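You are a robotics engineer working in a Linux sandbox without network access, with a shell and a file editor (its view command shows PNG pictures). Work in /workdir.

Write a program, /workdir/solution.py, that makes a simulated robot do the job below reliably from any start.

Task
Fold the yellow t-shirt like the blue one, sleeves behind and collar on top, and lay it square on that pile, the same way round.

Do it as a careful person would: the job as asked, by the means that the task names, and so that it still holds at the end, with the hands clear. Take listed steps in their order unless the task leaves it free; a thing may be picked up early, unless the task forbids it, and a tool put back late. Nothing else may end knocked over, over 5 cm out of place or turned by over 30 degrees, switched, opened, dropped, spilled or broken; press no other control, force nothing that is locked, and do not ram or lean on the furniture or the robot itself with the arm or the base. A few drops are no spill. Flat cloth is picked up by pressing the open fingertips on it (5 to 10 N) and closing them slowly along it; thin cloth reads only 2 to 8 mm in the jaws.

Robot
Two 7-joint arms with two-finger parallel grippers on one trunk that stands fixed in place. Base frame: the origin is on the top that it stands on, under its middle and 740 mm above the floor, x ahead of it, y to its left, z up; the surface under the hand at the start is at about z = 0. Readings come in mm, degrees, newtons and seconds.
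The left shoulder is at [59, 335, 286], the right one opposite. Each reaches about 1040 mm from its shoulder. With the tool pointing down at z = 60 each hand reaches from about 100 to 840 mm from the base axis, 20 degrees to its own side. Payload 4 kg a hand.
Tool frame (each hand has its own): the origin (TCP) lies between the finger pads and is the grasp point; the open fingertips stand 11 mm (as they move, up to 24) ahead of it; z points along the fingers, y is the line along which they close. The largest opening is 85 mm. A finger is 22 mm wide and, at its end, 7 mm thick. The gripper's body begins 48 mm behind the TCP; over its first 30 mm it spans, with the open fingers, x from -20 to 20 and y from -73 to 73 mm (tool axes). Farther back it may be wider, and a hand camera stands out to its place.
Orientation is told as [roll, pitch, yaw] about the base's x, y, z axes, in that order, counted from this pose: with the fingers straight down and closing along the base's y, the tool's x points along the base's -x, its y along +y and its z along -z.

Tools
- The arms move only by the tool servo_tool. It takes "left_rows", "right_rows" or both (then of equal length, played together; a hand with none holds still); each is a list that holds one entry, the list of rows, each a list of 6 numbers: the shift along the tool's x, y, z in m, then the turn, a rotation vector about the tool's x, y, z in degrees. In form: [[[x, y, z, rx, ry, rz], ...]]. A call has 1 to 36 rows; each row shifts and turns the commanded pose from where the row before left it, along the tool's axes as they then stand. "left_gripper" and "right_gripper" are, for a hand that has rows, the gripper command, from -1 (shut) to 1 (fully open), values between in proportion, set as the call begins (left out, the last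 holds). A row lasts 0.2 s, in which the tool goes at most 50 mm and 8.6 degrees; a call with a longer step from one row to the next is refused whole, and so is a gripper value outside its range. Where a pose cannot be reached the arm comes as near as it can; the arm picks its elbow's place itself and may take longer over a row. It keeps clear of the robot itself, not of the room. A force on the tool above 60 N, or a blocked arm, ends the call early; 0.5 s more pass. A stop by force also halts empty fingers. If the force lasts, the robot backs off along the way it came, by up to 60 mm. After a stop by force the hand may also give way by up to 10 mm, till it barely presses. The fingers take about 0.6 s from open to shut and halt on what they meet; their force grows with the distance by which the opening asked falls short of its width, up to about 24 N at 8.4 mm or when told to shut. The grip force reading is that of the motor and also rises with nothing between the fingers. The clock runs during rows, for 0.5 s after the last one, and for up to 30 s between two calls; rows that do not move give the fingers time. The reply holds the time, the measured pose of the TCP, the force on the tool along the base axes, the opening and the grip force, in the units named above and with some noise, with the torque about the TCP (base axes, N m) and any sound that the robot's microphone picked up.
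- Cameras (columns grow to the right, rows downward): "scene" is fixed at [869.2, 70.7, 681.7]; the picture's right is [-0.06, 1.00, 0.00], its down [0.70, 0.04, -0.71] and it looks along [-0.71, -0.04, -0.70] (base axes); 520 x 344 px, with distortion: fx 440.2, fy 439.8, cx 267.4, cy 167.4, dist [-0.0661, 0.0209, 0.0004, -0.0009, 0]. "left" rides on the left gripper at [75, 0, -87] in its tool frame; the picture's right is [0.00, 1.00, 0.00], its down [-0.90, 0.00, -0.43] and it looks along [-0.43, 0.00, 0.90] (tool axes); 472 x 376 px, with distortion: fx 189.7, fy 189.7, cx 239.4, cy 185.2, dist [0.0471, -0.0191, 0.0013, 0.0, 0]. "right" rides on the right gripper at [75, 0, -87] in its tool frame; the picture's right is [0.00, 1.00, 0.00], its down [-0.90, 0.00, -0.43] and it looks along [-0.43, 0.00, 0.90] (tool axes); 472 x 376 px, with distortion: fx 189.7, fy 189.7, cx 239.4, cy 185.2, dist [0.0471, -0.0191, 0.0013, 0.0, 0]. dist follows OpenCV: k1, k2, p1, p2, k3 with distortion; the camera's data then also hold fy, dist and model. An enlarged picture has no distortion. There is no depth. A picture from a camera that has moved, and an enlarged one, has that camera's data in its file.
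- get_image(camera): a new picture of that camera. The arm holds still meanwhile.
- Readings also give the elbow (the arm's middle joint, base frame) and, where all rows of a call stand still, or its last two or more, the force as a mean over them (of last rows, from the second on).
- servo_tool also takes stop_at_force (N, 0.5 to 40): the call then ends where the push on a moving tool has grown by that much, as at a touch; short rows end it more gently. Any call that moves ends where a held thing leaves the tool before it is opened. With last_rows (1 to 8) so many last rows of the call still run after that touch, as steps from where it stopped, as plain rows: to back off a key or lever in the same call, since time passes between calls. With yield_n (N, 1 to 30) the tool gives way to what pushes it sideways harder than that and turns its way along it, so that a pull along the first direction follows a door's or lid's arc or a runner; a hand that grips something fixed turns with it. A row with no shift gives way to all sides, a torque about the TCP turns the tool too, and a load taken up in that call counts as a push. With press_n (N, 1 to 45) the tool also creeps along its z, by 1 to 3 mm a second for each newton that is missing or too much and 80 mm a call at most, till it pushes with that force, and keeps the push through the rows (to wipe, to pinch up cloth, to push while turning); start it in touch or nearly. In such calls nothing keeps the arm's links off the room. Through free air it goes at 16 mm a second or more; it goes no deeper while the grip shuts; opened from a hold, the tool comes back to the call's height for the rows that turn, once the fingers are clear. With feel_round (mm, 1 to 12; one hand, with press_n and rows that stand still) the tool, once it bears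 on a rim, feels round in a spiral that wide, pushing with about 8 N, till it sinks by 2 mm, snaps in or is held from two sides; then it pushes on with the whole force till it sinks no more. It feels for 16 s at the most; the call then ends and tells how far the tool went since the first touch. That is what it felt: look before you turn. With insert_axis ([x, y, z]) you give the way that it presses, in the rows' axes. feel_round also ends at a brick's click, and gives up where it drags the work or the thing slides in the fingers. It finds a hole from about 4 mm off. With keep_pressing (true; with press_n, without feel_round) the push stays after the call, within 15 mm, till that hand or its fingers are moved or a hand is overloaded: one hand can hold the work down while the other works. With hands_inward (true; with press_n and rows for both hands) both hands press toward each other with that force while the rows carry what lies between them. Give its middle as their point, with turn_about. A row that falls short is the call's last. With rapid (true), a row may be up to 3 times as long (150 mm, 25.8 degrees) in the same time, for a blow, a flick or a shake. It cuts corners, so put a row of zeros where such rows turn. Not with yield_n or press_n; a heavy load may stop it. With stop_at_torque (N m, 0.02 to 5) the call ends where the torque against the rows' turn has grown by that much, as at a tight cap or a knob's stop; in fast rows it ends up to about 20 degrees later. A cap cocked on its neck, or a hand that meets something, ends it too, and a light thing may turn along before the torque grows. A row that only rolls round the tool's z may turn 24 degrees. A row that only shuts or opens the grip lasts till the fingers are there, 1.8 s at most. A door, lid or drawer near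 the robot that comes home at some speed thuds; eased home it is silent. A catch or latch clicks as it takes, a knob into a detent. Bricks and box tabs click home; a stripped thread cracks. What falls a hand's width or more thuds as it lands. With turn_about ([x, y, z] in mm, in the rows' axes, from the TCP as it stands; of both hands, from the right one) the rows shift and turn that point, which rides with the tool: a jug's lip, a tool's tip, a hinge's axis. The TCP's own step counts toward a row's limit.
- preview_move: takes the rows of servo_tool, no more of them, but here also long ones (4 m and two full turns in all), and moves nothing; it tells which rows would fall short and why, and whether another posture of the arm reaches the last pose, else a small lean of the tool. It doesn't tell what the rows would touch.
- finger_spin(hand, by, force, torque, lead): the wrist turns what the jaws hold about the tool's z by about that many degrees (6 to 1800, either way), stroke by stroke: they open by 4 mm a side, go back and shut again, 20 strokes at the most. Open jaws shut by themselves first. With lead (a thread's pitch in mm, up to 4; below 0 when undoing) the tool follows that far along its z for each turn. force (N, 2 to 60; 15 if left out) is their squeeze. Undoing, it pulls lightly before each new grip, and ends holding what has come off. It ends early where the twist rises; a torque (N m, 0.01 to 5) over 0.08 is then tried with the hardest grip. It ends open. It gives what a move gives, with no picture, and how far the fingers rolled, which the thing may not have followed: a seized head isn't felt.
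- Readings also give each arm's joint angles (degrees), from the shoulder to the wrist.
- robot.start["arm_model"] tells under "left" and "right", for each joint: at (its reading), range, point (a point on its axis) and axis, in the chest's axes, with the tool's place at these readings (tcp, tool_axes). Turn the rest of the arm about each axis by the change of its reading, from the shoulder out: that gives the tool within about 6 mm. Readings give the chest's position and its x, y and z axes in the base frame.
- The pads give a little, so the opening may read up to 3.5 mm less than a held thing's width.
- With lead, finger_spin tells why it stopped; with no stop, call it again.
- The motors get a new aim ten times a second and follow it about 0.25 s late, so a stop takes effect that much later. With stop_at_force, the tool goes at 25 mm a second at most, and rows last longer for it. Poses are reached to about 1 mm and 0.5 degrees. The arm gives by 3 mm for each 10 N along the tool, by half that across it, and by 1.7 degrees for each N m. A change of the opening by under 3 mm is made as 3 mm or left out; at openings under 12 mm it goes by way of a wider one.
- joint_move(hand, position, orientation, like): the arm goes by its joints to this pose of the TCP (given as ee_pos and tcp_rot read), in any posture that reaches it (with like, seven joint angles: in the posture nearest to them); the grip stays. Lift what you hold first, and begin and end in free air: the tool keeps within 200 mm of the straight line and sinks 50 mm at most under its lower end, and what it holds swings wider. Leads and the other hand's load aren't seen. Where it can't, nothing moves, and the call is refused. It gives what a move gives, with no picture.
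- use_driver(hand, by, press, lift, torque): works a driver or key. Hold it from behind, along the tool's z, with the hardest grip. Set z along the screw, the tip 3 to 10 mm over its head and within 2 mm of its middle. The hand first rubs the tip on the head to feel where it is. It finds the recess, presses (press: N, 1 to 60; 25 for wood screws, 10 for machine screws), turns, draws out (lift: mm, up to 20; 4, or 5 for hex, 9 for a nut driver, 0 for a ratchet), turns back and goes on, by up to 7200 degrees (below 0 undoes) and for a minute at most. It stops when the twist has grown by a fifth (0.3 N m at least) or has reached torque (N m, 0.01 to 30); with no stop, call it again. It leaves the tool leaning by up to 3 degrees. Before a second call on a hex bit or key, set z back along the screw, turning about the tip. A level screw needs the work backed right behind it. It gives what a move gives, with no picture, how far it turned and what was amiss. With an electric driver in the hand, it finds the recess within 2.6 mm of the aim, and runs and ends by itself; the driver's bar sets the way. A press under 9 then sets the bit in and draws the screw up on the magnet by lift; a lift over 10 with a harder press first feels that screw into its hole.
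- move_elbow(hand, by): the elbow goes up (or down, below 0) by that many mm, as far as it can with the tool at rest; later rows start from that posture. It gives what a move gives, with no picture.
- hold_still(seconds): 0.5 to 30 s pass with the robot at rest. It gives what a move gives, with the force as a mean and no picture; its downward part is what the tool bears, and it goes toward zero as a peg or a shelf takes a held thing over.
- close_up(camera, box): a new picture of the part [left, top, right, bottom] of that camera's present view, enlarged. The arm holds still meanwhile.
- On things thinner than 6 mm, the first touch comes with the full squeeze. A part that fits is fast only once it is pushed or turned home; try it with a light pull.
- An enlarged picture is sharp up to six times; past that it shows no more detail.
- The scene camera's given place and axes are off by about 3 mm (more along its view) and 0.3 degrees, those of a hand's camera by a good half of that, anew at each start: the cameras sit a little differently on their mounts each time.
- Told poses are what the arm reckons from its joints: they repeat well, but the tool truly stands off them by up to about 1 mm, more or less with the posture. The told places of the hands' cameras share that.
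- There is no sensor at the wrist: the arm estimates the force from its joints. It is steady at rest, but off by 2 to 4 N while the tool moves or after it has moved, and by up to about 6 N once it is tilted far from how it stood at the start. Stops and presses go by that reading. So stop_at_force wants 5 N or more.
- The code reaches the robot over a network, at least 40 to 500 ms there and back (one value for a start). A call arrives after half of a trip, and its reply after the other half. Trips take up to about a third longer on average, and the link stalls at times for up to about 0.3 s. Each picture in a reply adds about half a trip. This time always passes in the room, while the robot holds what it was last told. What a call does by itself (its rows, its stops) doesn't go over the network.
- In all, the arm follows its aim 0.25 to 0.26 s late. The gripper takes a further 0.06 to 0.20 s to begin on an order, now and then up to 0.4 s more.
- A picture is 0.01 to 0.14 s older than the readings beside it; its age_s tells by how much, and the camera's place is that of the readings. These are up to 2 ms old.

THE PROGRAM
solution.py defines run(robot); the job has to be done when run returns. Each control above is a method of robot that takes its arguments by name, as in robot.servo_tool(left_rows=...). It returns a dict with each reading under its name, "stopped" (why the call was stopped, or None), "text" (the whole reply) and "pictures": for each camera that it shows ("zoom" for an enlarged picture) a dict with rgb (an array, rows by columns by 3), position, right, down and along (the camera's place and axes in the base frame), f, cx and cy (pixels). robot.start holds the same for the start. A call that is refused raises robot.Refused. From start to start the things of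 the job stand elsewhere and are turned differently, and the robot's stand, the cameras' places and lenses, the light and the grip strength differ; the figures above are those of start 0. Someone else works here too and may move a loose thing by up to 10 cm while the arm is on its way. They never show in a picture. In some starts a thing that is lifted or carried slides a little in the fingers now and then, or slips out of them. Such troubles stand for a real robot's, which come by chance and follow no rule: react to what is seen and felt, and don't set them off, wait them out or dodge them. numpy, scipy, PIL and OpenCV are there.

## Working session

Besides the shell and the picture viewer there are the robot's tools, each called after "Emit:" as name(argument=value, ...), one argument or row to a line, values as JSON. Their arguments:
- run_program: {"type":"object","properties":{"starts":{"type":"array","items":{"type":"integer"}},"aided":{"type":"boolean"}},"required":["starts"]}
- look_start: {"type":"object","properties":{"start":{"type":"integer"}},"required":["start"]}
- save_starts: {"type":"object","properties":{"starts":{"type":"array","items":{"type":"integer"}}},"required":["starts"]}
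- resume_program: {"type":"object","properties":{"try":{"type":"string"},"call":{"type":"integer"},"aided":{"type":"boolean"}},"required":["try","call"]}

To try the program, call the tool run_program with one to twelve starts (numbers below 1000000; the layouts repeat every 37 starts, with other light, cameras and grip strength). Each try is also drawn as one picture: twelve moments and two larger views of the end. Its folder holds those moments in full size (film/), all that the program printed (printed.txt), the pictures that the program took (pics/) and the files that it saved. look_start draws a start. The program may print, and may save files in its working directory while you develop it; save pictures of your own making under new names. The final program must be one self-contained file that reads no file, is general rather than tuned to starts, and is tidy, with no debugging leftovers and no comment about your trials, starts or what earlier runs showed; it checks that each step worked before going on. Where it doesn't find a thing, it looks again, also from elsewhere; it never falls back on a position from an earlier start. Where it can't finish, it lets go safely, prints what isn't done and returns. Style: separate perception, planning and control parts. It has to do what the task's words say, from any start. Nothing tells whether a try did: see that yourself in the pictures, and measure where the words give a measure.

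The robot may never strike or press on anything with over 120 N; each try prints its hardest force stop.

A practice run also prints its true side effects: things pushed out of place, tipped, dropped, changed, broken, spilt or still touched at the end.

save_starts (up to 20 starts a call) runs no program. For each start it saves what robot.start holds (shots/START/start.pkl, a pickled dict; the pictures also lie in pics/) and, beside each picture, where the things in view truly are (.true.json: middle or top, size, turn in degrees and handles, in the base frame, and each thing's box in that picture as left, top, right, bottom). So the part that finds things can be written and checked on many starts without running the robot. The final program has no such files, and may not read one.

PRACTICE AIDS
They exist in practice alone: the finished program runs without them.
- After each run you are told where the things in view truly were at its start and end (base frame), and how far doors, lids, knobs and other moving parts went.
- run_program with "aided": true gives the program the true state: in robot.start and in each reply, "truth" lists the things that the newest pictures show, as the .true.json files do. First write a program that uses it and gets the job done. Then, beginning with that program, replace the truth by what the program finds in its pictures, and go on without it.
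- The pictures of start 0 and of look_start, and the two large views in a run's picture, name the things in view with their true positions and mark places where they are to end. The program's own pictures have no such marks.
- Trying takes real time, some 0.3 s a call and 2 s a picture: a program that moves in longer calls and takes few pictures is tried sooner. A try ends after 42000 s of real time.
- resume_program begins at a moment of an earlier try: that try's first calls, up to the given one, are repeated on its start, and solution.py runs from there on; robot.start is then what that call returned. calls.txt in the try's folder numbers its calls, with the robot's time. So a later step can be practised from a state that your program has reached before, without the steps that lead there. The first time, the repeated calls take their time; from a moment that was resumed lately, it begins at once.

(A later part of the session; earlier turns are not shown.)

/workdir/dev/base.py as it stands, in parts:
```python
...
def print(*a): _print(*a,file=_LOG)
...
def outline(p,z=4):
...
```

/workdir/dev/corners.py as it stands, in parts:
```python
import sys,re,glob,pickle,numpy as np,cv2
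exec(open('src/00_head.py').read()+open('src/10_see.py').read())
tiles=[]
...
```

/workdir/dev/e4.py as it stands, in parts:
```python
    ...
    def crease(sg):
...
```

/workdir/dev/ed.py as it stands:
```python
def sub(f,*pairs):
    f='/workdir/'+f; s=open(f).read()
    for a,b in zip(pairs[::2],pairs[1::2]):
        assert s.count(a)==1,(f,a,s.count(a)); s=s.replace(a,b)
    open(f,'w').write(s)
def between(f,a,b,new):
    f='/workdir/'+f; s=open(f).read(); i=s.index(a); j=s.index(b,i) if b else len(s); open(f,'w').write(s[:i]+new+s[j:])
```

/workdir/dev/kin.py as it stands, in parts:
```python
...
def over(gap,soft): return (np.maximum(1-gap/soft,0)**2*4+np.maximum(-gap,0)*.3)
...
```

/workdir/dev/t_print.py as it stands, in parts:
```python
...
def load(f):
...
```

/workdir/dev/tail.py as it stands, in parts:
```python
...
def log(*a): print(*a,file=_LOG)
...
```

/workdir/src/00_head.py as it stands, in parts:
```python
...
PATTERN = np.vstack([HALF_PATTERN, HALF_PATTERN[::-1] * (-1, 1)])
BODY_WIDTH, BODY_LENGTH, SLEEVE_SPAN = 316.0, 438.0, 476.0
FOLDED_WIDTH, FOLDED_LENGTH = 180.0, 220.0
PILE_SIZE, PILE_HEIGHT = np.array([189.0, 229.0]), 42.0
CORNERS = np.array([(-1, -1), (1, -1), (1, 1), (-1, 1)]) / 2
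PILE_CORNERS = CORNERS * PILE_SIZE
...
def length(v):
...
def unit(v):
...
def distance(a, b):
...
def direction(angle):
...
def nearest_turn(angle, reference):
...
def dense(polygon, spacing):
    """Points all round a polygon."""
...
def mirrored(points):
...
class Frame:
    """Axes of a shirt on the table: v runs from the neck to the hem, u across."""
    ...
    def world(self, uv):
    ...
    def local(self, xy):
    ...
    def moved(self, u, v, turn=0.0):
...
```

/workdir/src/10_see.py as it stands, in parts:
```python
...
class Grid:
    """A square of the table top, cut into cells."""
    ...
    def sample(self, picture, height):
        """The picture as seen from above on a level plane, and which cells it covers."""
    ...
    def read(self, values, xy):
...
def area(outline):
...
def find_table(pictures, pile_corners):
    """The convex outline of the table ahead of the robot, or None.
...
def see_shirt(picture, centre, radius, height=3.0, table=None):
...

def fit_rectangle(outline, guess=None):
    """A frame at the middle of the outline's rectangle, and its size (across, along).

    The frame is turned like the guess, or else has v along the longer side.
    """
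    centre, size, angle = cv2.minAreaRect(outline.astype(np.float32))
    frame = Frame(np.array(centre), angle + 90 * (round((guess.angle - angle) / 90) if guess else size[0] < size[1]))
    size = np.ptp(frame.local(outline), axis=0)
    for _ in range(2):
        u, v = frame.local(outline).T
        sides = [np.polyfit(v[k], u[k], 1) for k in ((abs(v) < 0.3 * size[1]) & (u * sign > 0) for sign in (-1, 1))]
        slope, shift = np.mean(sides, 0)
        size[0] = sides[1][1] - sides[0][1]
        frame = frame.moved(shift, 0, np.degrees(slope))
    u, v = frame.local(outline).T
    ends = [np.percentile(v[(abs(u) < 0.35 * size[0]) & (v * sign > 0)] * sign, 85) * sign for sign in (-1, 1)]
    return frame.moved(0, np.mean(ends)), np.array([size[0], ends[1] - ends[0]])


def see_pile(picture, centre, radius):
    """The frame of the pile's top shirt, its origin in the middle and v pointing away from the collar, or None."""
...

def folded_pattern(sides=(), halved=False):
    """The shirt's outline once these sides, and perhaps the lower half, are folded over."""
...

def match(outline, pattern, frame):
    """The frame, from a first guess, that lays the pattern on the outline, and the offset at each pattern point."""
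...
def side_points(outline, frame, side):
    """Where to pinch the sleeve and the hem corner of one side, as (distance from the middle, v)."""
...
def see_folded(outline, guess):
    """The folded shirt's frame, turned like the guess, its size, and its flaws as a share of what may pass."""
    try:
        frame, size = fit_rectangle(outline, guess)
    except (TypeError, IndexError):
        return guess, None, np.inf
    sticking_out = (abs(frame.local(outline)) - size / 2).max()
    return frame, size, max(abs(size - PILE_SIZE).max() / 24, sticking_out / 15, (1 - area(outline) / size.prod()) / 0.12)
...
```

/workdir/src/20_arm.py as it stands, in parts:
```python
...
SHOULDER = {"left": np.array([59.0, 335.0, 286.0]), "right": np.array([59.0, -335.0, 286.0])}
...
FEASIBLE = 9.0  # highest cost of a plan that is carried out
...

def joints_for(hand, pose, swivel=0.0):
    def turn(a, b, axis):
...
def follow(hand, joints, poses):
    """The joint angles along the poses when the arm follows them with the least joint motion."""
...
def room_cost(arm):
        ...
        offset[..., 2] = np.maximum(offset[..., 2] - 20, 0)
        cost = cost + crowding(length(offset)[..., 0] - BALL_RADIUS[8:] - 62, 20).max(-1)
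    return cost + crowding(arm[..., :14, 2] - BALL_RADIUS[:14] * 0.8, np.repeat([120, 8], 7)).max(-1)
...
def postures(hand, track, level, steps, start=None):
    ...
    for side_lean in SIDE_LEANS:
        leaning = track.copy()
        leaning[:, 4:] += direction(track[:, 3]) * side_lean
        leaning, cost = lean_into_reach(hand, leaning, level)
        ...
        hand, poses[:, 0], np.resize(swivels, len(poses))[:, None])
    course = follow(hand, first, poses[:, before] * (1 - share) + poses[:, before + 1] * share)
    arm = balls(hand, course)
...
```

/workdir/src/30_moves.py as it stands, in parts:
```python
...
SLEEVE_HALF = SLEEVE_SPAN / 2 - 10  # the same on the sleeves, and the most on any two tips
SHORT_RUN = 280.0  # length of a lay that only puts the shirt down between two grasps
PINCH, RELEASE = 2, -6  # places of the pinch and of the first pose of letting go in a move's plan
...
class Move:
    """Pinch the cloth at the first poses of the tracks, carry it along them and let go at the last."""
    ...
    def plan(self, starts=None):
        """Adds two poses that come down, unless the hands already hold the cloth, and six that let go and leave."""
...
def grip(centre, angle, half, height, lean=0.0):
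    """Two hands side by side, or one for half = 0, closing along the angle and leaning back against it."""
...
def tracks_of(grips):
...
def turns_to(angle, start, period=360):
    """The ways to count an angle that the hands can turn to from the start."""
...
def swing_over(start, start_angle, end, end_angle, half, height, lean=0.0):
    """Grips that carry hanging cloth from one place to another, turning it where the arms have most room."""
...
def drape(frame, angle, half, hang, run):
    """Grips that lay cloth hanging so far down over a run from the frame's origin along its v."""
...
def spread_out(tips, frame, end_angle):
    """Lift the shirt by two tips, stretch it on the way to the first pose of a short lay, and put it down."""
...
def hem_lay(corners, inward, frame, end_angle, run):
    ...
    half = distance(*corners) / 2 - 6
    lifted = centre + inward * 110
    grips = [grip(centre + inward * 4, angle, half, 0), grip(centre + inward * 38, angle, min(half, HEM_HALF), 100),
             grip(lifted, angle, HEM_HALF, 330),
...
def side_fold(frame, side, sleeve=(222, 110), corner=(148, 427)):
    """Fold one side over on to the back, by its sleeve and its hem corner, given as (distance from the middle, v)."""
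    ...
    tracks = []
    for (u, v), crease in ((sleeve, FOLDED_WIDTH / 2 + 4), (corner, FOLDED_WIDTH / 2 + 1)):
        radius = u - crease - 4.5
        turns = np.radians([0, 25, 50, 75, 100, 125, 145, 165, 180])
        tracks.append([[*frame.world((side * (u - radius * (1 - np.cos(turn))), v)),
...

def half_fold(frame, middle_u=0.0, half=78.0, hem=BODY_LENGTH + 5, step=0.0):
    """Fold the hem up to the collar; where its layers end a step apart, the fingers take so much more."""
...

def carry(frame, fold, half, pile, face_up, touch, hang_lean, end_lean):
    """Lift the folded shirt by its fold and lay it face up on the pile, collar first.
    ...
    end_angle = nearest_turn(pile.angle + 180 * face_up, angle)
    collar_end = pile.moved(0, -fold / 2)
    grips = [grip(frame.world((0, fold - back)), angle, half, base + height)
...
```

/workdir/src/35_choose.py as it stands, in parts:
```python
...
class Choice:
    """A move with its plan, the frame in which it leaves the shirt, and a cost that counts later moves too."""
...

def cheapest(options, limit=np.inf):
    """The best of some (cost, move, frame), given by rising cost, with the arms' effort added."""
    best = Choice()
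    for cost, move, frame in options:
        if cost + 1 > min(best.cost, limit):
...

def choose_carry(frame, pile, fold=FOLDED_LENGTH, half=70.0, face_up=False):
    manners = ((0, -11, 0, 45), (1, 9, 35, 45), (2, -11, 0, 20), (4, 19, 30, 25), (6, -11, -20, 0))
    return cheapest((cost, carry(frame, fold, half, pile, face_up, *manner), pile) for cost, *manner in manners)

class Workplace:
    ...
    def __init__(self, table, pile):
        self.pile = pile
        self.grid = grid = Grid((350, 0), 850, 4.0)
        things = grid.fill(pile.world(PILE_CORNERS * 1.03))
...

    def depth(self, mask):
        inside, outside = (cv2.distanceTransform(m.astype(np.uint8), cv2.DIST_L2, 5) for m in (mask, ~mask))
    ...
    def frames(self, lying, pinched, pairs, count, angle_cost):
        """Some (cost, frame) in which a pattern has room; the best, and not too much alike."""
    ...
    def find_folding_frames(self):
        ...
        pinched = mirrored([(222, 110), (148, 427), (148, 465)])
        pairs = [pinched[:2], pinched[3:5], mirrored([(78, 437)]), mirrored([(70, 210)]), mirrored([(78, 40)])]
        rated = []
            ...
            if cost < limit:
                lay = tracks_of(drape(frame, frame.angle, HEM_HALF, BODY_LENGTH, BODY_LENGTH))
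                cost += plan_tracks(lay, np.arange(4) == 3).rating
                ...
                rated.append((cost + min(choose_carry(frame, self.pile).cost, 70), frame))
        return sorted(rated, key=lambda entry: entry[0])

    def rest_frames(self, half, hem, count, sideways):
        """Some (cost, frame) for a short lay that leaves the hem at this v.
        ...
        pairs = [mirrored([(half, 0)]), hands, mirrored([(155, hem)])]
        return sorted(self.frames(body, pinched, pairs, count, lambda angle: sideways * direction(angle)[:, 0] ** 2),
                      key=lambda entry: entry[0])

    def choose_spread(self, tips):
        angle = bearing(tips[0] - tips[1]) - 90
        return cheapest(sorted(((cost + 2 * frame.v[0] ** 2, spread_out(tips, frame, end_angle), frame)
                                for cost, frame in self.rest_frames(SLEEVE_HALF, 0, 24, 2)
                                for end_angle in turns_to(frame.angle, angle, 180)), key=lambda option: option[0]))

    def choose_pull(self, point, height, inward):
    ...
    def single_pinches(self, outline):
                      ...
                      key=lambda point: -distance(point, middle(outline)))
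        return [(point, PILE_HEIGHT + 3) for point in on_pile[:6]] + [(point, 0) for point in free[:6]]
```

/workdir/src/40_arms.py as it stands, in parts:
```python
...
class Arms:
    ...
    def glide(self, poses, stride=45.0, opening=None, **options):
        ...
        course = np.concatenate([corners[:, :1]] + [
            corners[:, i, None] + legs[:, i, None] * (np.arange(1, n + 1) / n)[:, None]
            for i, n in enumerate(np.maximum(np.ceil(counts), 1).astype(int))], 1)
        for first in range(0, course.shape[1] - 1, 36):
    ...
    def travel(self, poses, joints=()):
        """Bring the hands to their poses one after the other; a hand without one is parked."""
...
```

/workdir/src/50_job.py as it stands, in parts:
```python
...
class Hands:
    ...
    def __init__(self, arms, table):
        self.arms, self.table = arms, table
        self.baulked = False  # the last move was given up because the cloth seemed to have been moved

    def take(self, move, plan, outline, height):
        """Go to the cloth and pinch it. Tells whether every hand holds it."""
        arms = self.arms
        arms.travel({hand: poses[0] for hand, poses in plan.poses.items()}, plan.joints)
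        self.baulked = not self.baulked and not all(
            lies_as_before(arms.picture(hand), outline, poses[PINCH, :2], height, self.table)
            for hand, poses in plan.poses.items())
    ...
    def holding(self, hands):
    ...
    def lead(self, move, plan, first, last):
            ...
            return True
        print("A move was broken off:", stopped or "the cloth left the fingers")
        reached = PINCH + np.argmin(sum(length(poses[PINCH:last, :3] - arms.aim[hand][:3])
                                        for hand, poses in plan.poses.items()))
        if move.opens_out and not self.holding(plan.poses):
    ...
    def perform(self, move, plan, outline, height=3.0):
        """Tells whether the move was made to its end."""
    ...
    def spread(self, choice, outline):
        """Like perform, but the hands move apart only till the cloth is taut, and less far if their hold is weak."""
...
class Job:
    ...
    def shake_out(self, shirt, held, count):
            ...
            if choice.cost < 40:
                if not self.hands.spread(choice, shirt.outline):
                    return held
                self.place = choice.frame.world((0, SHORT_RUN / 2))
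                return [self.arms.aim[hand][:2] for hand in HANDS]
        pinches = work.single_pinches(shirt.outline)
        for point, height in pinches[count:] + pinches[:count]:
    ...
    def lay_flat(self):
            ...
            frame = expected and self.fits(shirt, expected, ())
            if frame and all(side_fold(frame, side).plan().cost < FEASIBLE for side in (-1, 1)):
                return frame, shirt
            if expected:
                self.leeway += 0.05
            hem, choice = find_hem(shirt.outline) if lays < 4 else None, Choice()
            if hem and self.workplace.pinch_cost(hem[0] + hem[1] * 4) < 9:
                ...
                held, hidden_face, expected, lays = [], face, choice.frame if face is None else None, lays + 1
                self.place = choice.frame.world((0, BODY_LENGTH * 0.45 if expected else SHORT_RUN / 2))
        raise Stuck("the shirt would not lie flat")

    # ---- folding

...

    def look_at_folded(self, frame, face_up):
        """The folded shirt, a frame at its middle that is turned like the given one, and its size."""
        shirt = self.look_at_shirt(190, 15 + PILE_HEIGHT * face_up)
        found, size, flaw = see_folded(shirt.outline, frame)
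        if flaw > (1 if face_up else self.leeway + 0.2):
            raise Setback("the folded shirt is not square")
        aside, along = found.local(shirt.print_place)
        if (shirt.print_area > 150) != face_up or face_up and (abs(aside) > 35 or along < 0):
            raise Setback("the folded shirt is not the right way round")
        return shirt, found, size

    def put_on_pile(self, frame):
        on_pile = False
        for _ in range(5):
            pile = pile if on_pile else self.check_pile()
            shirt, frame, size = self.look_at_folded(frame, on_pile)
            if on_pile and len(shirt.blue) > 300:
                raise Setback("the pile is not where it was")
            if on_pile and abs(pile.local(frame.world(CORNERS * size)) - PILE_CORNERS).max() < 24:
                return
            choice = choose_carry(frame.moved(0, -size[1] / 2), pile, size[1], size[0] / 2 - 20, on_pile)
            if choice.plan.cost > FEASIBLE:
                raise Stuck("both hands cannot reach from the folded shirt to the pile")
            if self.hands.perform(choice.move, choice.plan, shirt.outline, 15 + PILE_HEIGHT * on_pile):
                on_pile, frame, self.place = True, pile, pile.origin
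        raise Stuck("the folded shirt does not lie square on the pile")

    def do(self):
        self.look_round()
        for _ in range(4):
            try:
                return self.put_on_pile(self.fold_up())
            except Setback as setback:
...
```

```bash
cd /workdir && rm -rf src_bak1 && mv src_bak2 src_bak1 && cp -r src src_bak2 && cat > tmp/e.py <<'E'
exec(open('/workdir/dev/ed.py').read())
# ---- taper
sub('src/00_head.py',
'FOLDED_WIDTH, FOLDED_LENGTH = 180.0, 220.0\n',
'FOLDED_WIDTH, FOLDED_LENGTH = 180.0, 220.0\n'
'# The side creases run in toward the hem, which then stays hidden behind the chest: their (u, v) at both ends.\n'
'CREASE_U, CREASE_V = (93.0, 77.0), (0.0, BODY_LENGTH)\n')
between('src/10_see.py','def folded_pattern','def match','''def crease(v):
    """How far from the middle a side is folded."""
    return np.interp(v, CREASE_V, CREASE_U)


def folded_pattern(sides):
    """The shirt's outline once these sides are folded over."""
    u, v = dense(PATTERN, 10).T
    return np.stack([np.where(np.isin(np.sign(u), sides), np.clip(u, -crease(v), crease(v)), u), v], -1)


''')
between('src/10_see.py','def fit_rectangle','def see_pile','''def fit_rectangle(outline, guess=None):
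    """A frame at the middle of the rectangle that most of the outline keeps to, and its size (across, along).

    The frame is turned like the guess, or else has v along the longer side.
    """
    centre, size, angle = cv2.minAreaRect(outline.astype(np.float32))
    angle += 90 * (round((guess.angle - angle) / 90) if guess else size[0] < size[1])
    fits = []
    for frame in (Frame(np.array(centre), angle + turn) for turn in np.arange(-10, 10.1, 0.5)):
        u, v = frame.local(outline).T
        flanks = [u[(abs(v) < 0.36 * np.ptp(v)) & (u * sign > 0)] for sign in (-1, 1)]
        ends = [v[(abs(u) < 0.35 * np.ptp(u)) & (v * sign > 0)] for sign in (-1, 1)]
        if min(map(len, flanks + ends)) > 10:
            misfit = sum(np.minimum((edge - np.median(edge)) ** 2, 49).mean() for edge in flanks + ends)
            edges = np.array([[np.median(flank) for flank in flanks], [np.percentile(ends[0], 15), np.percentile(ends[1], 85)]])
            fits.append((misfit, frame.moved(*edges.mean(1)), np.ptp(edges, axis=1)))
    return min(fits, key=lambda fit: fit[0])[1:] if fits else (Frame(np.array(centre), angle), np.ones(2))


''')
between('src/10_see.py','    try:\n        frame, size = fit_rectangle(outline, guess)','    sticking_out','    frame, size = fit_rectangle(outline, guess)\n')
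sub('src/30_moves.py',
'''    for (u, v), crease in ((sleeve, FOLDED_WIDTH / 2 + 4), (corner, FOLDED_WIDTH / 2 + 1)):
        radius = u - crease - 4.5
''','''    for u, v in (sleeve, corner):
        radius = u - crease(v) - 10.5
''',
'half=78.0, hem=BODY_LENGTH + 5','half=CREASE_U[1] - 10, hem=BODY_LENGTH + 5',
'SHORT_RUN = 280.0','OVERRUN = 22.0  # by so much a lay to full length drags the shirt past its mark\nSHORT_RUN = 280.0',
'collar_end = pile.moved(0, -fold / 2)','collar_end = pile.moved(0, 4 - fold / 2)')
# ---- dodge
sub('src/20_arm.py',
'def joints_for(hand','''def dodge(poses):
    """The poses, with those well above the table moved out of the way of the arms' columns."""
    poses = poses.copy()
    for shoulder in SHOULDER.values():
        offset = poses[..., :2] - shoulder[:2]
        poses[..., :2] += unit(offset) * np.maximum(np.clip(poses[..., 2:3] * 1.6, 0, 132) - length(offset), 0)
    return poses


def joints_for(hand''',
'        leaning = track.copy()\n','        leaning = dodge(track)\n',
'course = follow(hand, first, poses[:, before] * (1 - share) + poses[:, before + 1] * share)',
'course = follow(hand, first, dodge(poses[:, before] * (1 - share) + poses[:, before + 1] * share))',
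'BALL_RADIUS[8:] - 62, 20)','BALL_RADIUS[8:] - 66, 20)')
sub('src/40_arms.py',
'''            corners[:, i, None] + legs[:, i, None] * (np.arange(1, n + 1) / n)[:, None]
''','''            dodge(corners[:, i, None] + legs[:, i, None] * (np.arange(1, n + 1) / n)[:, None])
''')
E
python3 tmp/e.py && python3 - <<'E'
import sys,pickle,glob,re,numpy as np
exec(open('/workdir/src/00_head.py').read()+open('/workdir/src/10_see.py').read())
for d in sorted(glob.glob('/workdir/runs/02[12]_start*')):
    L=open(d+'/log.txt').read()
    for m in re.finditer(r'SHIRT k(\d+).*\n(?:.*\n)??  FOLDED \(([^)]*)\) \[(.*?)\] flaw (\S+)',L):
        k=pickle.load(open(d+'/k%s_look.pkl'%m[1],'rb')); s=see_shirt(k['p'],k['c'],k['r'],k['h'],k['table'])
        x,y,a=map(float,m[2].split(',')); F,size,flaw=see_folded(s.outline,Frame(np.array([x,y]),a))
        B=[t for t in k['truth'] or [] if 'blue' in t['name']]
        print(d[-4:],m[1],int(k['h']),m[3],m[4],'->',size.round(),'%.2f'%flaw,'turn %.1f'%((F.angle-a+180)%360-180),'out',(abs(F.local(s.outline))-size/2).max(0).round(),'fill %.2f'%(area(s.outline)/size.prod()), '%.1f'%((F.angle-B[0]['yaw']+90+180)%360-180) if B and k['h']>40 else '')
E
```

```text
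2035 06 15 182. 242. 0.89 -> [183. 239.] 0.46 turn 3.2 out [5. 2.] fill 0.95 
2035 07 57 216. 243. 1.60 -> [221. 236.] 1.35 turn -9.5 out [13.  6.] fill 0.91 
2038 06 15 181. 226. 0.39 -> [180. 226.] 0.36 turn -0.2 out [5. 4.] fill 0.96 
2038 07 57 197. 231. 0.74 -> [196. 226.] 0.82 turn 3.7 out [12.  4.] fill 0.97 1.4
2038 08 57 223. 232. 2.49 -> [223. 233.] 1.42 turn 0.7 out [10.  4.] fill 0.91 -83.8
2041 06 15 169. 222. 0.76 -> [169. 221.] 0.83 turn 0.9 out [3. 4.] fill 0.96 
2041 07 57 186. 224. 0.66 -> [184. 224.] 0.70 turn -1.8 out [11.  3.] fill 0.97 0.1
2044 12 15 179. 216. 0.48 -> [180. 216.] 0.54 turn -0.2 out [4. 7.] fill 0.96 
2044 13 57 189. 235. 0.53 -> [187. 233.] 0.56 turn 1.9 out [8. 5.] fill 0.96 0.4
2072 06 15 178. 215. 0.58 -> [178. 214.] 0.61 turn -0.7 out [2. 3.] fill 0.95 
2072 07 57 177. 221. 0.52 -> [176. 221.] 0.56 turn 0.4 out [6. 4.] fill 0.97 1.2
2073 06 15 168. 210. 0.89 -> [167. 210.] 0.90 turn -0.4 out [3. 5.] fill 0.96 
2073 07 57 168. 226. 0.88 -> [164. 226.] 1.03 turn -1.4 out [10.  4.] fill 0.95 -2.5
2074 10 15 168. 218. 0.86 -> [168. 217.] 0.86 turn 1.5 out [4. 4.] fill 0.96 
2074 11 57 182. 228. 0.44 -> [182. 228.] 0.40 turn -1.4 out [4. 3.] fill 0.95 0.8
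2077 08 15 165. 221. 0.98 -> [166. 221.] 0.96 turn 0.9 out [4. 3.] fill 0.96 
2077 09 57 181. 237. 0.59 -> [179. 235.] 0.46 turn 2.2 out [7. 4.] fill 0.95 -3.7
2077 10 57 187. 228. 0.59 -> [189. 225.] 0.60 turn 4.3 out [5. 6.] fill 0.93 3.8
2079 06 15 179. 220. 0.43 -> [179. 218.] 0.44 turn 0.9 out [4. 4.] fill 0.96 
2079 07 57 182. 235. 0.41 -> [181. 235.] 0.35 turn 0.1 out [5. 3.] fill 0.96 -2.3
2083 06 15 170. 221. 0.79 -> [170. 220.] 0.79 turn 0.9 out [2. 4.] fill 0.96 
2083 07 57 173. 230. 0.68 -> [172. 230.] 0.72 turn -0.0 out [4. 5.] fill 0.96 -0.2
2086 06 15 180. 220. 0.39 -> [180. 219.] 0.43 turn -0.8 out [3. 5.] fill 0.96 
2086 07 57 186. 228. 0.67 -> [182. 225.] 0.83 turn 1.5 out [12.  9.] fill 0.96 7.0
2094 09 15 172. 212. 0.73 -> [171. 213.] 0.74 turn 0.4 out [7. 6.] fill 0.97 
2094 10 57 181. 225. 0.44 -> [180. 225.] 0.41 turn 0.2 out [4. 5.] fill 0.95 2.4
2100 08 15 170. 224. 0.79 -> [171. 223.] 0.76 turn 1.0 out [2. 2.] fill 0.95 
2100 09 57 193. 231. 0.70 -> [188. 231.] 0.98 turn 0.2 out [15.  4.] fill 0.96 1.8
2103 07 15 179. 218. 0.78 -> [182. 216.] 0.70 turn -5.6 out [10.  5.] fill 0.95 
2103 08 57 193. 233. 1.06 -> [188. 233.] 1.37 turn 1.8 out [21.  4.] fill 0.96 0.8
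```

```bash
cd /workdir && cat > tmp/e.py <<'E'
exec(open('/workdir/dev/ed.py').read())
sub('src/00_head.py','(93.0, 77.0)','(95.0, 77.0)')
between('src/30_moves.py','def carry(',None,'''def carry(frame, fold, half, pile, touch, hang_lean, end_lean):
    """Lift the folded shirt by its fold, and lay it face up on the pile, collar first."""
    angle = frame.angle + 180
    end_angle, collar_end = nearest_turn(pile.angle, angle), pile.moved(0, 4 - fold / 2)
    grips = [grip(frame.world((0, fold - back)), angle, half, height)
             for back, height in ((12, 1), (25, 60), (90, 180), (150, 270))]
    grips += swing_over(frame.world((0, fold - 150)), angle, collar_end.world((0, touch)), end_angle, half,
                        PILE_HEIGHT + 250, hang_lean)
    steps = ((touch, 178, 0), (touch + 35, 165, 0.1), (110, 115, 0.4), (fold - 47, 60, 0.8), (fold - 21, 16, 1))
    grips += [grip(collar_end.world((0, v)), end_angle, half, PILE_HEIGHT + height, hang_lean + (end_lean - hang_lean) * share)
              for v, height, share in steps]
    return Move(tracks_of(grips), stride=40, opening=40)
''')
sub('src/30_moves.py',
'''    lifted = centre + inward * 110
    grips''','''    lifted, frame = centre + inward * 110, frame.moved(0, -OVERRUN * (run > SHORT_RUN))
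    grips''')
sub('src/35_choose.py',
'half=70.0, face_up=False):','half=68.0):',
'carry(frame, fold, half, pile, face_up, *manner)','carry(frame, fold, half, pile, *manner)',
'''    """The best of some (cost, move, frame), given by rising cost, with the arms' effort added."""
    best = Choice()
    for cost, move, frame in options:''','''    """The best of some (cost, move, frame), with the arms' effort added."""
    best = Choice()
    for cost, move, frame in by_cost(options):''',
'def cheapest(','''def by_cost(entries):
    return sorted(entries, key=lambda entry: entry[0])


def alike(frame, other):
    return distance(frame.origin, other.origin) / 60 + abs(nearest_turn(frame.angle - other.angle, 0)) / 18 < 1


def cheapest(''',
'        self.pile = pile\n','        self.pile, self.shunned = pile, []\n',
'    def depth(self, mask):','''    def shun(self, frame):
        """Make a frame in which something went wrong, and those like it, a worse choice."""
        self.shunned.append(frame)
        self.folding_frames = by_cost((cost + 6 * alike(frame, other), other) for cost, other in self.folding_frames)

    def depth(self, mask):''',
'lay = tracks_of(drape(frame, frame.angle,','lay = tracks_of(drape(frame.moved(0, -OVERRUN), frame.angle,',
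'return sorted(rated, key=lambda entry: entry[0])','return by_cost(rated)',
'''        return sorted(self.frames(body, pinched, pairs, count, lambda angle: sideways * direction(angle)[:, 0] ** 2),
                      key=lambda entry: entry[0])
''','''        frames = self.frames(body, pinched, pairs, count, lambda angle: sideways * direction(angle)[:, 0] ** 2)
        return by_cost((cost + 6 * sum(alike(frame, other) for other in self.shunned), frame) for cost, frame in frames)
''',
'''        return cheapest(sorted(((cost + 2 * frame.v[0] ** 2, spread_out(tips, frame, end_angle), frame)
                                for cost, frame in self.rest_frames(SLEEVE_HALF, 0, 24, 2)
                                for end_angle in turns_to(frame.angle, angle, 180)), key=lambda option: option[0]))
''','''        return cheapest((cost + 2 * frame.v[0] ** 2, spread_out(tips, frame, end_angle), frame)
                        for cost, frame in self.rest_frames(SLEEVE_HALF, 0, 24, 2)
                        for end_angle in turns_to(frame.angle, angle, 180))
''',
'mirrored([(78, 437)]), mirrored([(70, 210)]), mirrored([(78, 40)])','mirrored([(67, 437)]), mirrored([(68, 210)]), mirrored([(67, 40)])',
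'(point, PILE_HEIGHT + 3) for','(point, PILE_HEIGHT - 3) for')
between('src/50_job.py','    def look_at_folded(','    def do(self)','''    def look_at_folded(self, frame, face_up):
        """The folded shirt, a frame at its middle that is turned like the given one, and its size."""
        shirt = self.look_at_shirt(190, 15 + PILE_HEIGHT * face_up)
        found, size, flaw = see_folded(shirt.outline, frame)
        if flaw > (1 if face_up else self.leeway + 0.2):
            raise Setback("the folded shirt is not square")
        aside, along = found.local(shirt.print_place)
        if (shirt.print_area > 150) != face_up or face_up and (abs(aside) > 35 or along < 0):
            raise Setback("the folded shirt is not the right way round")
        return shirt, found, size

    def put_on_pile(self, frame):
        """Turn the folded shirt over on to the pile. Tells the pile's frame."""
        for _ in range(3):
            pile = self.check_pile()
            shirt, frame, size = self.look_at_folded(frame, False)
            choice = choose_carry(frame.moved(0, -size[1] / 2), pile, size[1], size[0] / 2 - 22)
            if choice.plan.cost > FEASIBLE:
                break
            if self.hands.perform(choice.move, choice.plan, shirt.outline, 15):
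                self.place = pile.origin
                return pile
        raise Setback("the folded shirt could not be carried to the pile")

    def inspect(self, pile):
        shirt, frame, size = self.look_at_folded(pile, True)
        if len(shirt.blue) > 300 or abs(pile.local(frame.world(CORNERS * size)) - PILE_CORNERS).max() > 25:
            raise Setback("the folded shirt does not lie square on the pile")

''')
sub('src/50_job.py','return self.put_on_pile(self.fold_up())','return self.inspect(self.put_on_pile(self.fold_up()))',
'''            if frame and all(side_fold(frame, side).plan().cost < FEASIBLE for side in (-1, 1)):
                return frame, shirt
            if expected:
                self.leeway += 0.05
''','''            if frame:
                folds = [side_fold(frame, side, *side_points(shirt.outline, frame, side)) for side in (-1, 1)]
                if all(move.plan().cost < FEASIBLE - 1 for move in (*folds, half_fold(frame))):
                    return frame, shirt
                self.workplace.shun(expected)
            elif expected:
                self.leeway += 0.05
''',
'''                self.place = choice.frame.world((0, BODY_LENGTH * 0.45 if expected else SHORT_RUN / 2))
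''','''                self.place = choice.frame.world((0, BODY_LENGTH * 0.45 if expected else SHORT_RUN / 2))
            elif self.hands.blocked:
                self.workplace.shun(choice.frame)
''',
'''                if not self.hands.spread(choice, shirt.outline):
                    return held
''','''                if not self.hands.spread(choice, shirt.outline):
                    if self.hands.blocked:
                        work.shun(choice.frame)
                    return held
''',
'''seemed to have been moved
''','''seemed to have been moved
        self.blocked = False  # it was given up because an arm could not follow it
''',
'''        arms.travel({hand: poses[0] for hand, poses in plan.poses.items()}, plan.joints)
''','''        arms.travel({hand: poses[0] for hand, poses in plan.poses.items()}, plan.joints)
        self.blocked = False
''',
'''        print("A move was broken off:", stopped or "the cloth left the fingers")
''','''        print("A move was broken off:", stopped or "the cloth left the fingers")
        self.blocked = self.holding(plan.poses)
''')
E
python3 tmp/e.py && (OMP_NUM_THREADS=1 python3 dev/t_plan.py $(seq 0 17) > tmp/p0.txt 2>&1 & OMP_NUM_THREADS=1 python3 dev/t_plan.py $(seq 18 36) > tmp/p1.txt 2>&1; wait; cat tmp/p0.txt tmp/p1.txt)
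```

```text
0 F 1.0 [ 321. -247.] 75 | tips 0.0 S 0.0/0.3 90 | up D 0.0/0.3 | dn D 0.0/0.4 [9 1 0 0]
1 F 11.0 [ 398. -359.] 130 | tips 0.0 S 0.8/0.8 55 | up D 6.4/5.1 | dn D 1.8/2.7 [6 1 1 0]
2 F 7.4 [ 487. -147.] 160 | tips 0.0 S 0.3/0.9 260 | up D 3.7/3.8 | dn D 3.0/3.4 [5 1 0 0]
3 F 3.0 [ 268. -263.] 80 | tips 0.0 S 0.2/0.9 90 | up D 0.2/0.8 | dn D 0.8/1.7 [7 0 0 0]
4 F 77.4 [ 415. -165.] 120 | tips 0.0 S 3.1/2.4 155 | up D 0.5/1.4 | dn D 8.4/5.5 G 0.5/0.9 290 [12  1  0  1]
5 F 6.8 [ 410. -347.] 130 | tips 0.0 S 1.5/1.9 55 | up D 4.7/3.0 | dn D 2.8/3.3 [5 1 0 0]
6 F 2.3 [268. 215.] 280 | tips 0.0 S 0.2/0.8 90 | up D 0.7/1.7 | dn D 0.2/0.9 [7 1 0 0]
7 F 9.2 [ 395. -383.] 125 | tips 0.2 S 0.9/1.3 295 | up D 8.1/4.7 | dn D 3.5/3.7 [5 1 1 0]
8 F 3.4 [ 275. -326.] 85 | tips 0.0 S 0.1/0.8 90 | up D 0.1/0.8 | dn D 0.6/1.5 [5 0 0 0]
9 F 1.0 [ 359. -242.] 85 | tips 0.0 S 0.0/0.3 90 | up D 0.1/0.5 | dn D 0.3/1.1 [8 1 0 0]
10 F 1.6 [ 441. -145.] 110 | tips 0.0 S 0.1/0.7 90 | up D 0.6/1.6 | dn D 0.7/1.7 [8 1 0 0]
11 F 7.1 [ 487. -147.] 160 | tips 0.0 S 0.7/1.5 100 | up D 3.0/3.5 | dn D 3.0/3.4 [6 2 0 0]
12 F 3.4 [ 351. -211.] 105 | tips 0.0 S 0.5/1.1 70 | up D 4.1/2.9 | dn D 0.1/0.7 [5 3 1 0]
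13 F 3.6 [ 391. -153.] 120 | tips 0.0 S 0.6/1.3 290 | up D 9.3/6.1 | dn D 0.4/1.2 [5 1 2 0]
14 F 5.9 [ 381. -205.] 110 | tips 2.9 S 0.8/1.8 270 | up D 0.1/0.5 | dn D 0.5/1.4 [15  1  0  0]
15 F 10.5 [ 398. -359.] 130 | tips 0.0 S 1.4/1.5 310 | up D 9.2/6.1 | dn D 2.7/3.3 [4 1 1 0]
16 F 3.4 [ 333. -181.] 110 | tips 0.0 S 1.6/2.2 115 | up D 0.7/1.7 | dn D 0.9/1.3 [5 2 0 0]
17 F 0.5 [ 371. -242.] 85 | tips 0.0 S 0.0/0.2 90 | up D 0.1/0.5 | dn D 0.3/1.2 [9 1 0 0]
18 F 2.5 [ 509. -257.] 145 | tips 0.0 S 0.2/0.9 90 | up D 0.9/1.9 | dn D 1.3/2.3 [7 1 0 0]
19 F 16.4 [422. 443.] 230 | tips 0.0 S 4.4/3.2 340 | up D 11.8/5.7 | dn D 5.5/4.7 [5 3 1 0]
20 F 1.5 [463.  81.] 240 | tips 0.0 S 0.2/0.9 90 | up D 0.8/1.3 | dn D 0.6/1.0 [7 1 0 0]
21 F 3.6 [ 497. -332.] 140 | tips 0.0 S 0.2/0.8 90 | up D 121.2/61.0 G 1.8/1.3 270 | dn D 4.8/3.9 [6 0 2 1]
22 F 8.0 [ 487. -147.] 160 | tips 0.0 S 0.3/0.9 260 | up D 3.7/3.8 | dn D 3.0/3.4 [5 2 0 0]
23 F 2.4 [620. -31.] 175 | tips 0.0 S 0.0/0.2 90 | up D 0.1/0.7 | dn D 0.1/0.7 [10  1  0  0]
24 F 3.5 [ 275. -290.] 85 | tips 0.0 S 0.2/0.9 90 | up D 0.2/1.0 | dn D 1.0/2.0 [6 0 0 0]
25 F 3.3 [323. 254.] 275 | tips 0.0 S 0.0/0.3 90 | up D 0.3/1.2 | dn D 0.1/0.8 [13  0  0  0]
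26 F 2.2 [ 275. -266.] 85 | tips 0.0 S 0.1/0.8 90 | up D 0.4/1.3 | dn D 0.7/1.2 [6 1 0 0]
27 F 1.9 [ 316. -287.] 80 | tips 0.0 S 0.1/0.7 90 | up D 0.1/0.5 | dn D 0.7/1.6 [10  1  0  0]
28 F 7.6 [ 487. -147.] 160 | tips 0.0 S 0.5/1.3 100 | up D 3.0/3.5 | dn D 3.0/3.4 [4 1 0 0]
29 F 2.5 [458.  90.] 245 | tips 0.0 S 0.0/0.2 90 | up D 1.3/2.0 | dn D 1.7/2.3 [8 0 0 0]
30 F 0.8 [ 316. -263.] 80 | tips 0.0 S 0.0/0.0 270 | up D 0.5/1.4 | dn D 0.1/0.4 [8 0 0 0]
31 F 6.8 [ 410. -347.] 130 | tips 0.0 S 0.7/0.8 60 | up D 7.0/5.3 | dn D 2.8/3.3 [5 1 0 0]
32 F 2.3 [ 356. -215.] 100 | tips 0.0 S 0.1/0.7 275 | up D 1.9/2.5 | dn D 0.5/1.4 [7 1 1 0]
Traceback (most recent call last):
  File "/workdir/dev/t_plan.py", line 5, in <module>
    L=LL[n]; t=time.time(); W=Workplace(L['table'],Frame(*L['pile'])); R=W.folding_frames; T=[time.time()-t]
      ~~^^^
KeyError: 33
```

```bash
cd /workdir && OMP_NUM_THREADS=1 python3 dev/t_plan.py 34 35 36 4 19 16 15 1 7; cat dev/mklay.py | head -30; ls shots | head -50 | tr '\n' ' '
```

```text
34 F 7.7 [ 487. -147.] 160 | tips 0.0 S 0.3/0.9 260 | up D 3.7/3.8 | dn D 3.0/3.4 [6 1 0 0]
35 F 57.3 [31. 64.] 40 | tips 0.0 S 28.5/6.8 315 | up D 78.4/10.3 G 24.8/2.2 305 | dn D 19.7/8.9 [6 1 8 4]
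36 F 3.0 [268. 215.] 280 | tips 0.0 S 0.2/1.0 90 | up D 0.7/1.7 | dn D 0.2/0.9 [8 1 0 0]
4 F 77.4 [ 415. -165.] 120 | tips 0.0 S 3.1/2.4 155 | up D 0.5/1.4 | dn D 8.4/5.5 G 0.5/0.9 290 [13  1  0  1]
19 F 16.4 [422. 443.] 230 | tips 0.0 S 4.4/3.2 340 | up D 11.8/5.7 | dn D 5.5/4.7 [5 3 1 0]
16 F 3.4 [ 333. -181.] 110 | tips 0.0 S 1.6/2.2 115 | up D 0.7/1.7 | dn D 0.9/1.3 [6 2 0 0]
15 F 10.5 [ 398. -359.] 130 | tips 0.0 S 1.4/1.5 310 | up D 9.2/6.1 | dn D 2.7/3.3 [5 1 2 0]
1 F 11.0 [ 398. -359.] 130 | tips 0.0 S 0.8/0.8 55 | up D 6.4/5.1 | dn D 1.8/2.7 [6 1 1 0]
7 F 9.2 [ 395. -383.] 125 | tips 0.2 S 0.9/1.3 295 | up D 8.1/4.7 | dn D 3.5/3.7 [5 1 2 0]
import sys,pickle,glob,json
exec(open('src/00_head.py').read()+open('src/10_see.py').read())
out={}
for d in sorted(glob.glob('runs/01[012]_start*')):
    n=int(d.split('start')[1])%37; P=pickle.load(open(d+'/P.pkl','rb'))[:2]
    for p in P: p['free_rows']=205
    th=[t for f in glob.glob(f'shots/{n}/pics/*.true.json') for t in json.load(open(f))['things']]
    b=next((t for t in th if 'blue' in t['name']),None) or {2:dict(centre=[285,308],yaw=75),4:dict(centre=[-119,492],yaw=146),26:dict(centre=[346,322],yaw=96)}[n]
    y=next(t for t in th if 'yellow' in t['name'])
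    F=Frame(np.array(b['centre'][:2],float),b['yaw']-90.)
    out[n]=dict(table=find_table(P,F.world(PILE_CORNERS)),pile=(F.origin,F.angle),heap=y)
H=pickle.load(open(glob.glob('runs/016_start1110/k*_heap.pkl')[0],'rb')); s=see_shirt(H['p'],(473,36),190); a,b=np.array(out[0]['heap']['own_corners'])[2:,:2]
uv=Frame(a,bearing(b-a)).local(s.outline)
for n,L in out.items():
    a,b=np.array(L['heap']['own_corners'])[2:,:2]; L['outline']=Frame(a,bearing(b-a)).world(uv)
pickle.dump(out,open('tmp/layouts.pkl','wb'))
print({n:(len(L['table']),int(L['pile'][1])) for n,L in out.items()})
0 1 10 11 111 12 13 14 148 15 16 17 18 185 19 2 20 21 22 222 23 24 25 259 26 27 28 29 296 3 30 31 32 33 333 34 35 36 37 370 4 407 5 6 7 74 8 9 
```

View /workdir/tmp/m34.jpg

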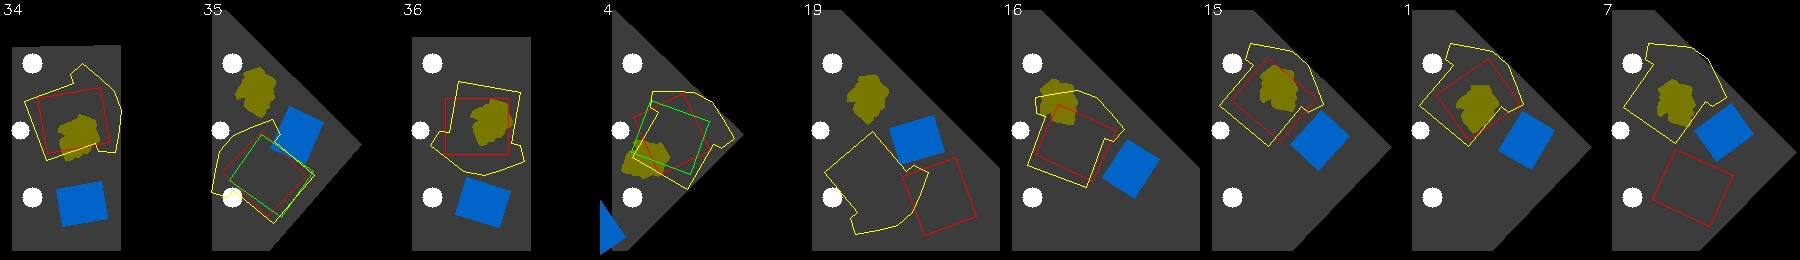

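```bash
cd /workdir && python3 - <<'E'
import cv2,glob,numpy as np
ims=[cv2.imread(glob.glob(f'shots/{n}/pics/*scene.png')[0]) for n in (19,16,35,4,33,15)]
ims=[cv2.resize(i,(520,344)) for i in ims]
cv2.imwrite('tmp/b.png',np.vstack([np.hstack(ims[:3]),np.hstack(ims[3:])]))
E
cat dev/t_table.py
```

```text
import sys,pickle,glob,time
exec(open('src/00_head.py').read()+open('src/10_see.py').read())
tiles=[]
for d in sorted(glob.glob('runs/01[012]_start*')):
    n=int(d.split('start')[1]); P=pickle.load(open(d+'/P.pkl','rb'))[:2]
    if not(int(sys.argv[1])<=n%37<int(sys.argv[2])): continue
    for p in P: p['free_rows']=205
    t=time.time(); T=find_table(P); t=time.time()-t
    g=Grid((350,0),800,5.); a=g.sample(P[0],0)[0]; b=g.sample(P[1],0)[0]; im=np.where((g.points[...,1:]>0),a,b).astype('u1').copy()
    c=lambda q:((q-g.corner)/5).astype(int)
    if T is not None: cv2.polylines(im,[c(T)],True,(0,255,255),1)
    im=im[:,70:290].copy(); cv2.putText(im,str(n%37),(2,14),0,.5,(255,255,255)); tiles.append(cv2.resize(im,None,fx=.7,fy=.7,interpolation=cv2.INTER_AREA))
while len(tiles)%12: tiles.append(tiles[0]*0)
cv2.imwrite('tmp/m.jpg',np.vstack([np.hstack(tiles[i:i+12]) for i in range(0,len(tiles),12)])[...,::-1]); print(t)
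```

View /workdir/tmp/b.png

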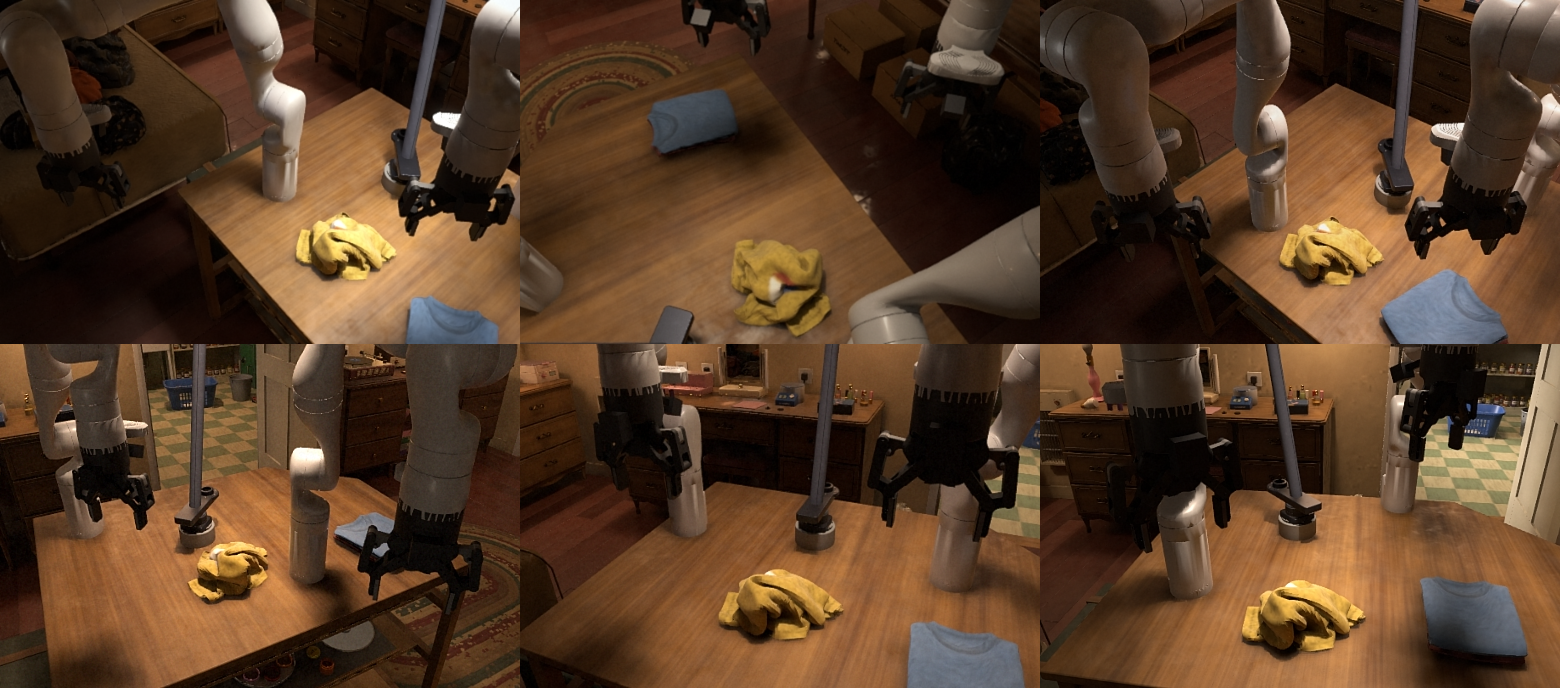

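```bash
cd /workdir && cat > dev/t_table.py <<'E'
import sys,pickle,glob,time
exec(open('src/00_head.py').read()+open('src/10_see.py').read())
tiles=[]; LL=pickle.load(open('tmp/layouts.pkl','rb')); want=list(map(int,sys.argv[1:]))
for d in sorted(glob.glob('runs/01[012]_start*')):
    n=int(d.split('start')[1])%37
    if n not in want: continue
    P=pickle.load(open(d+'/P.pkl','rb'))[:2]
    for p in P: p['free_rows']=205
    T=find_table(P,Frame(*LL[n]['pile']).world(PILE_CORNERS))
    g=Grid((350,0),850,4.); c=lambda q:((q-g.corner)/4).astype(int)
    for p in P:
        im,seen=g.sample(p,0); im=(np.clip(im*1.3,0,255)*np.where(seen,1,.3)[...,None]).astype('u1').copy()
        if T is not None: cv2.polylines(im,[c(T)],True,(0,255,255),1)
        im=im[:,90:420].copy(); cv2.putText(im,str(n),(2,14),0,.5,(255,255,255)); tiles.append(im)
while len(tiles)%4: tiles.append(tiles[0]*0)
cv2.imwrite('tmp/m.jpg',np.vstack([np.hstack(tiles[i:i+4]) for i in range(0,len(tiles),4)])[...,::-1])
E
python3 dev/t_table.py 19 16 35 4
```

```text
(no output)
```

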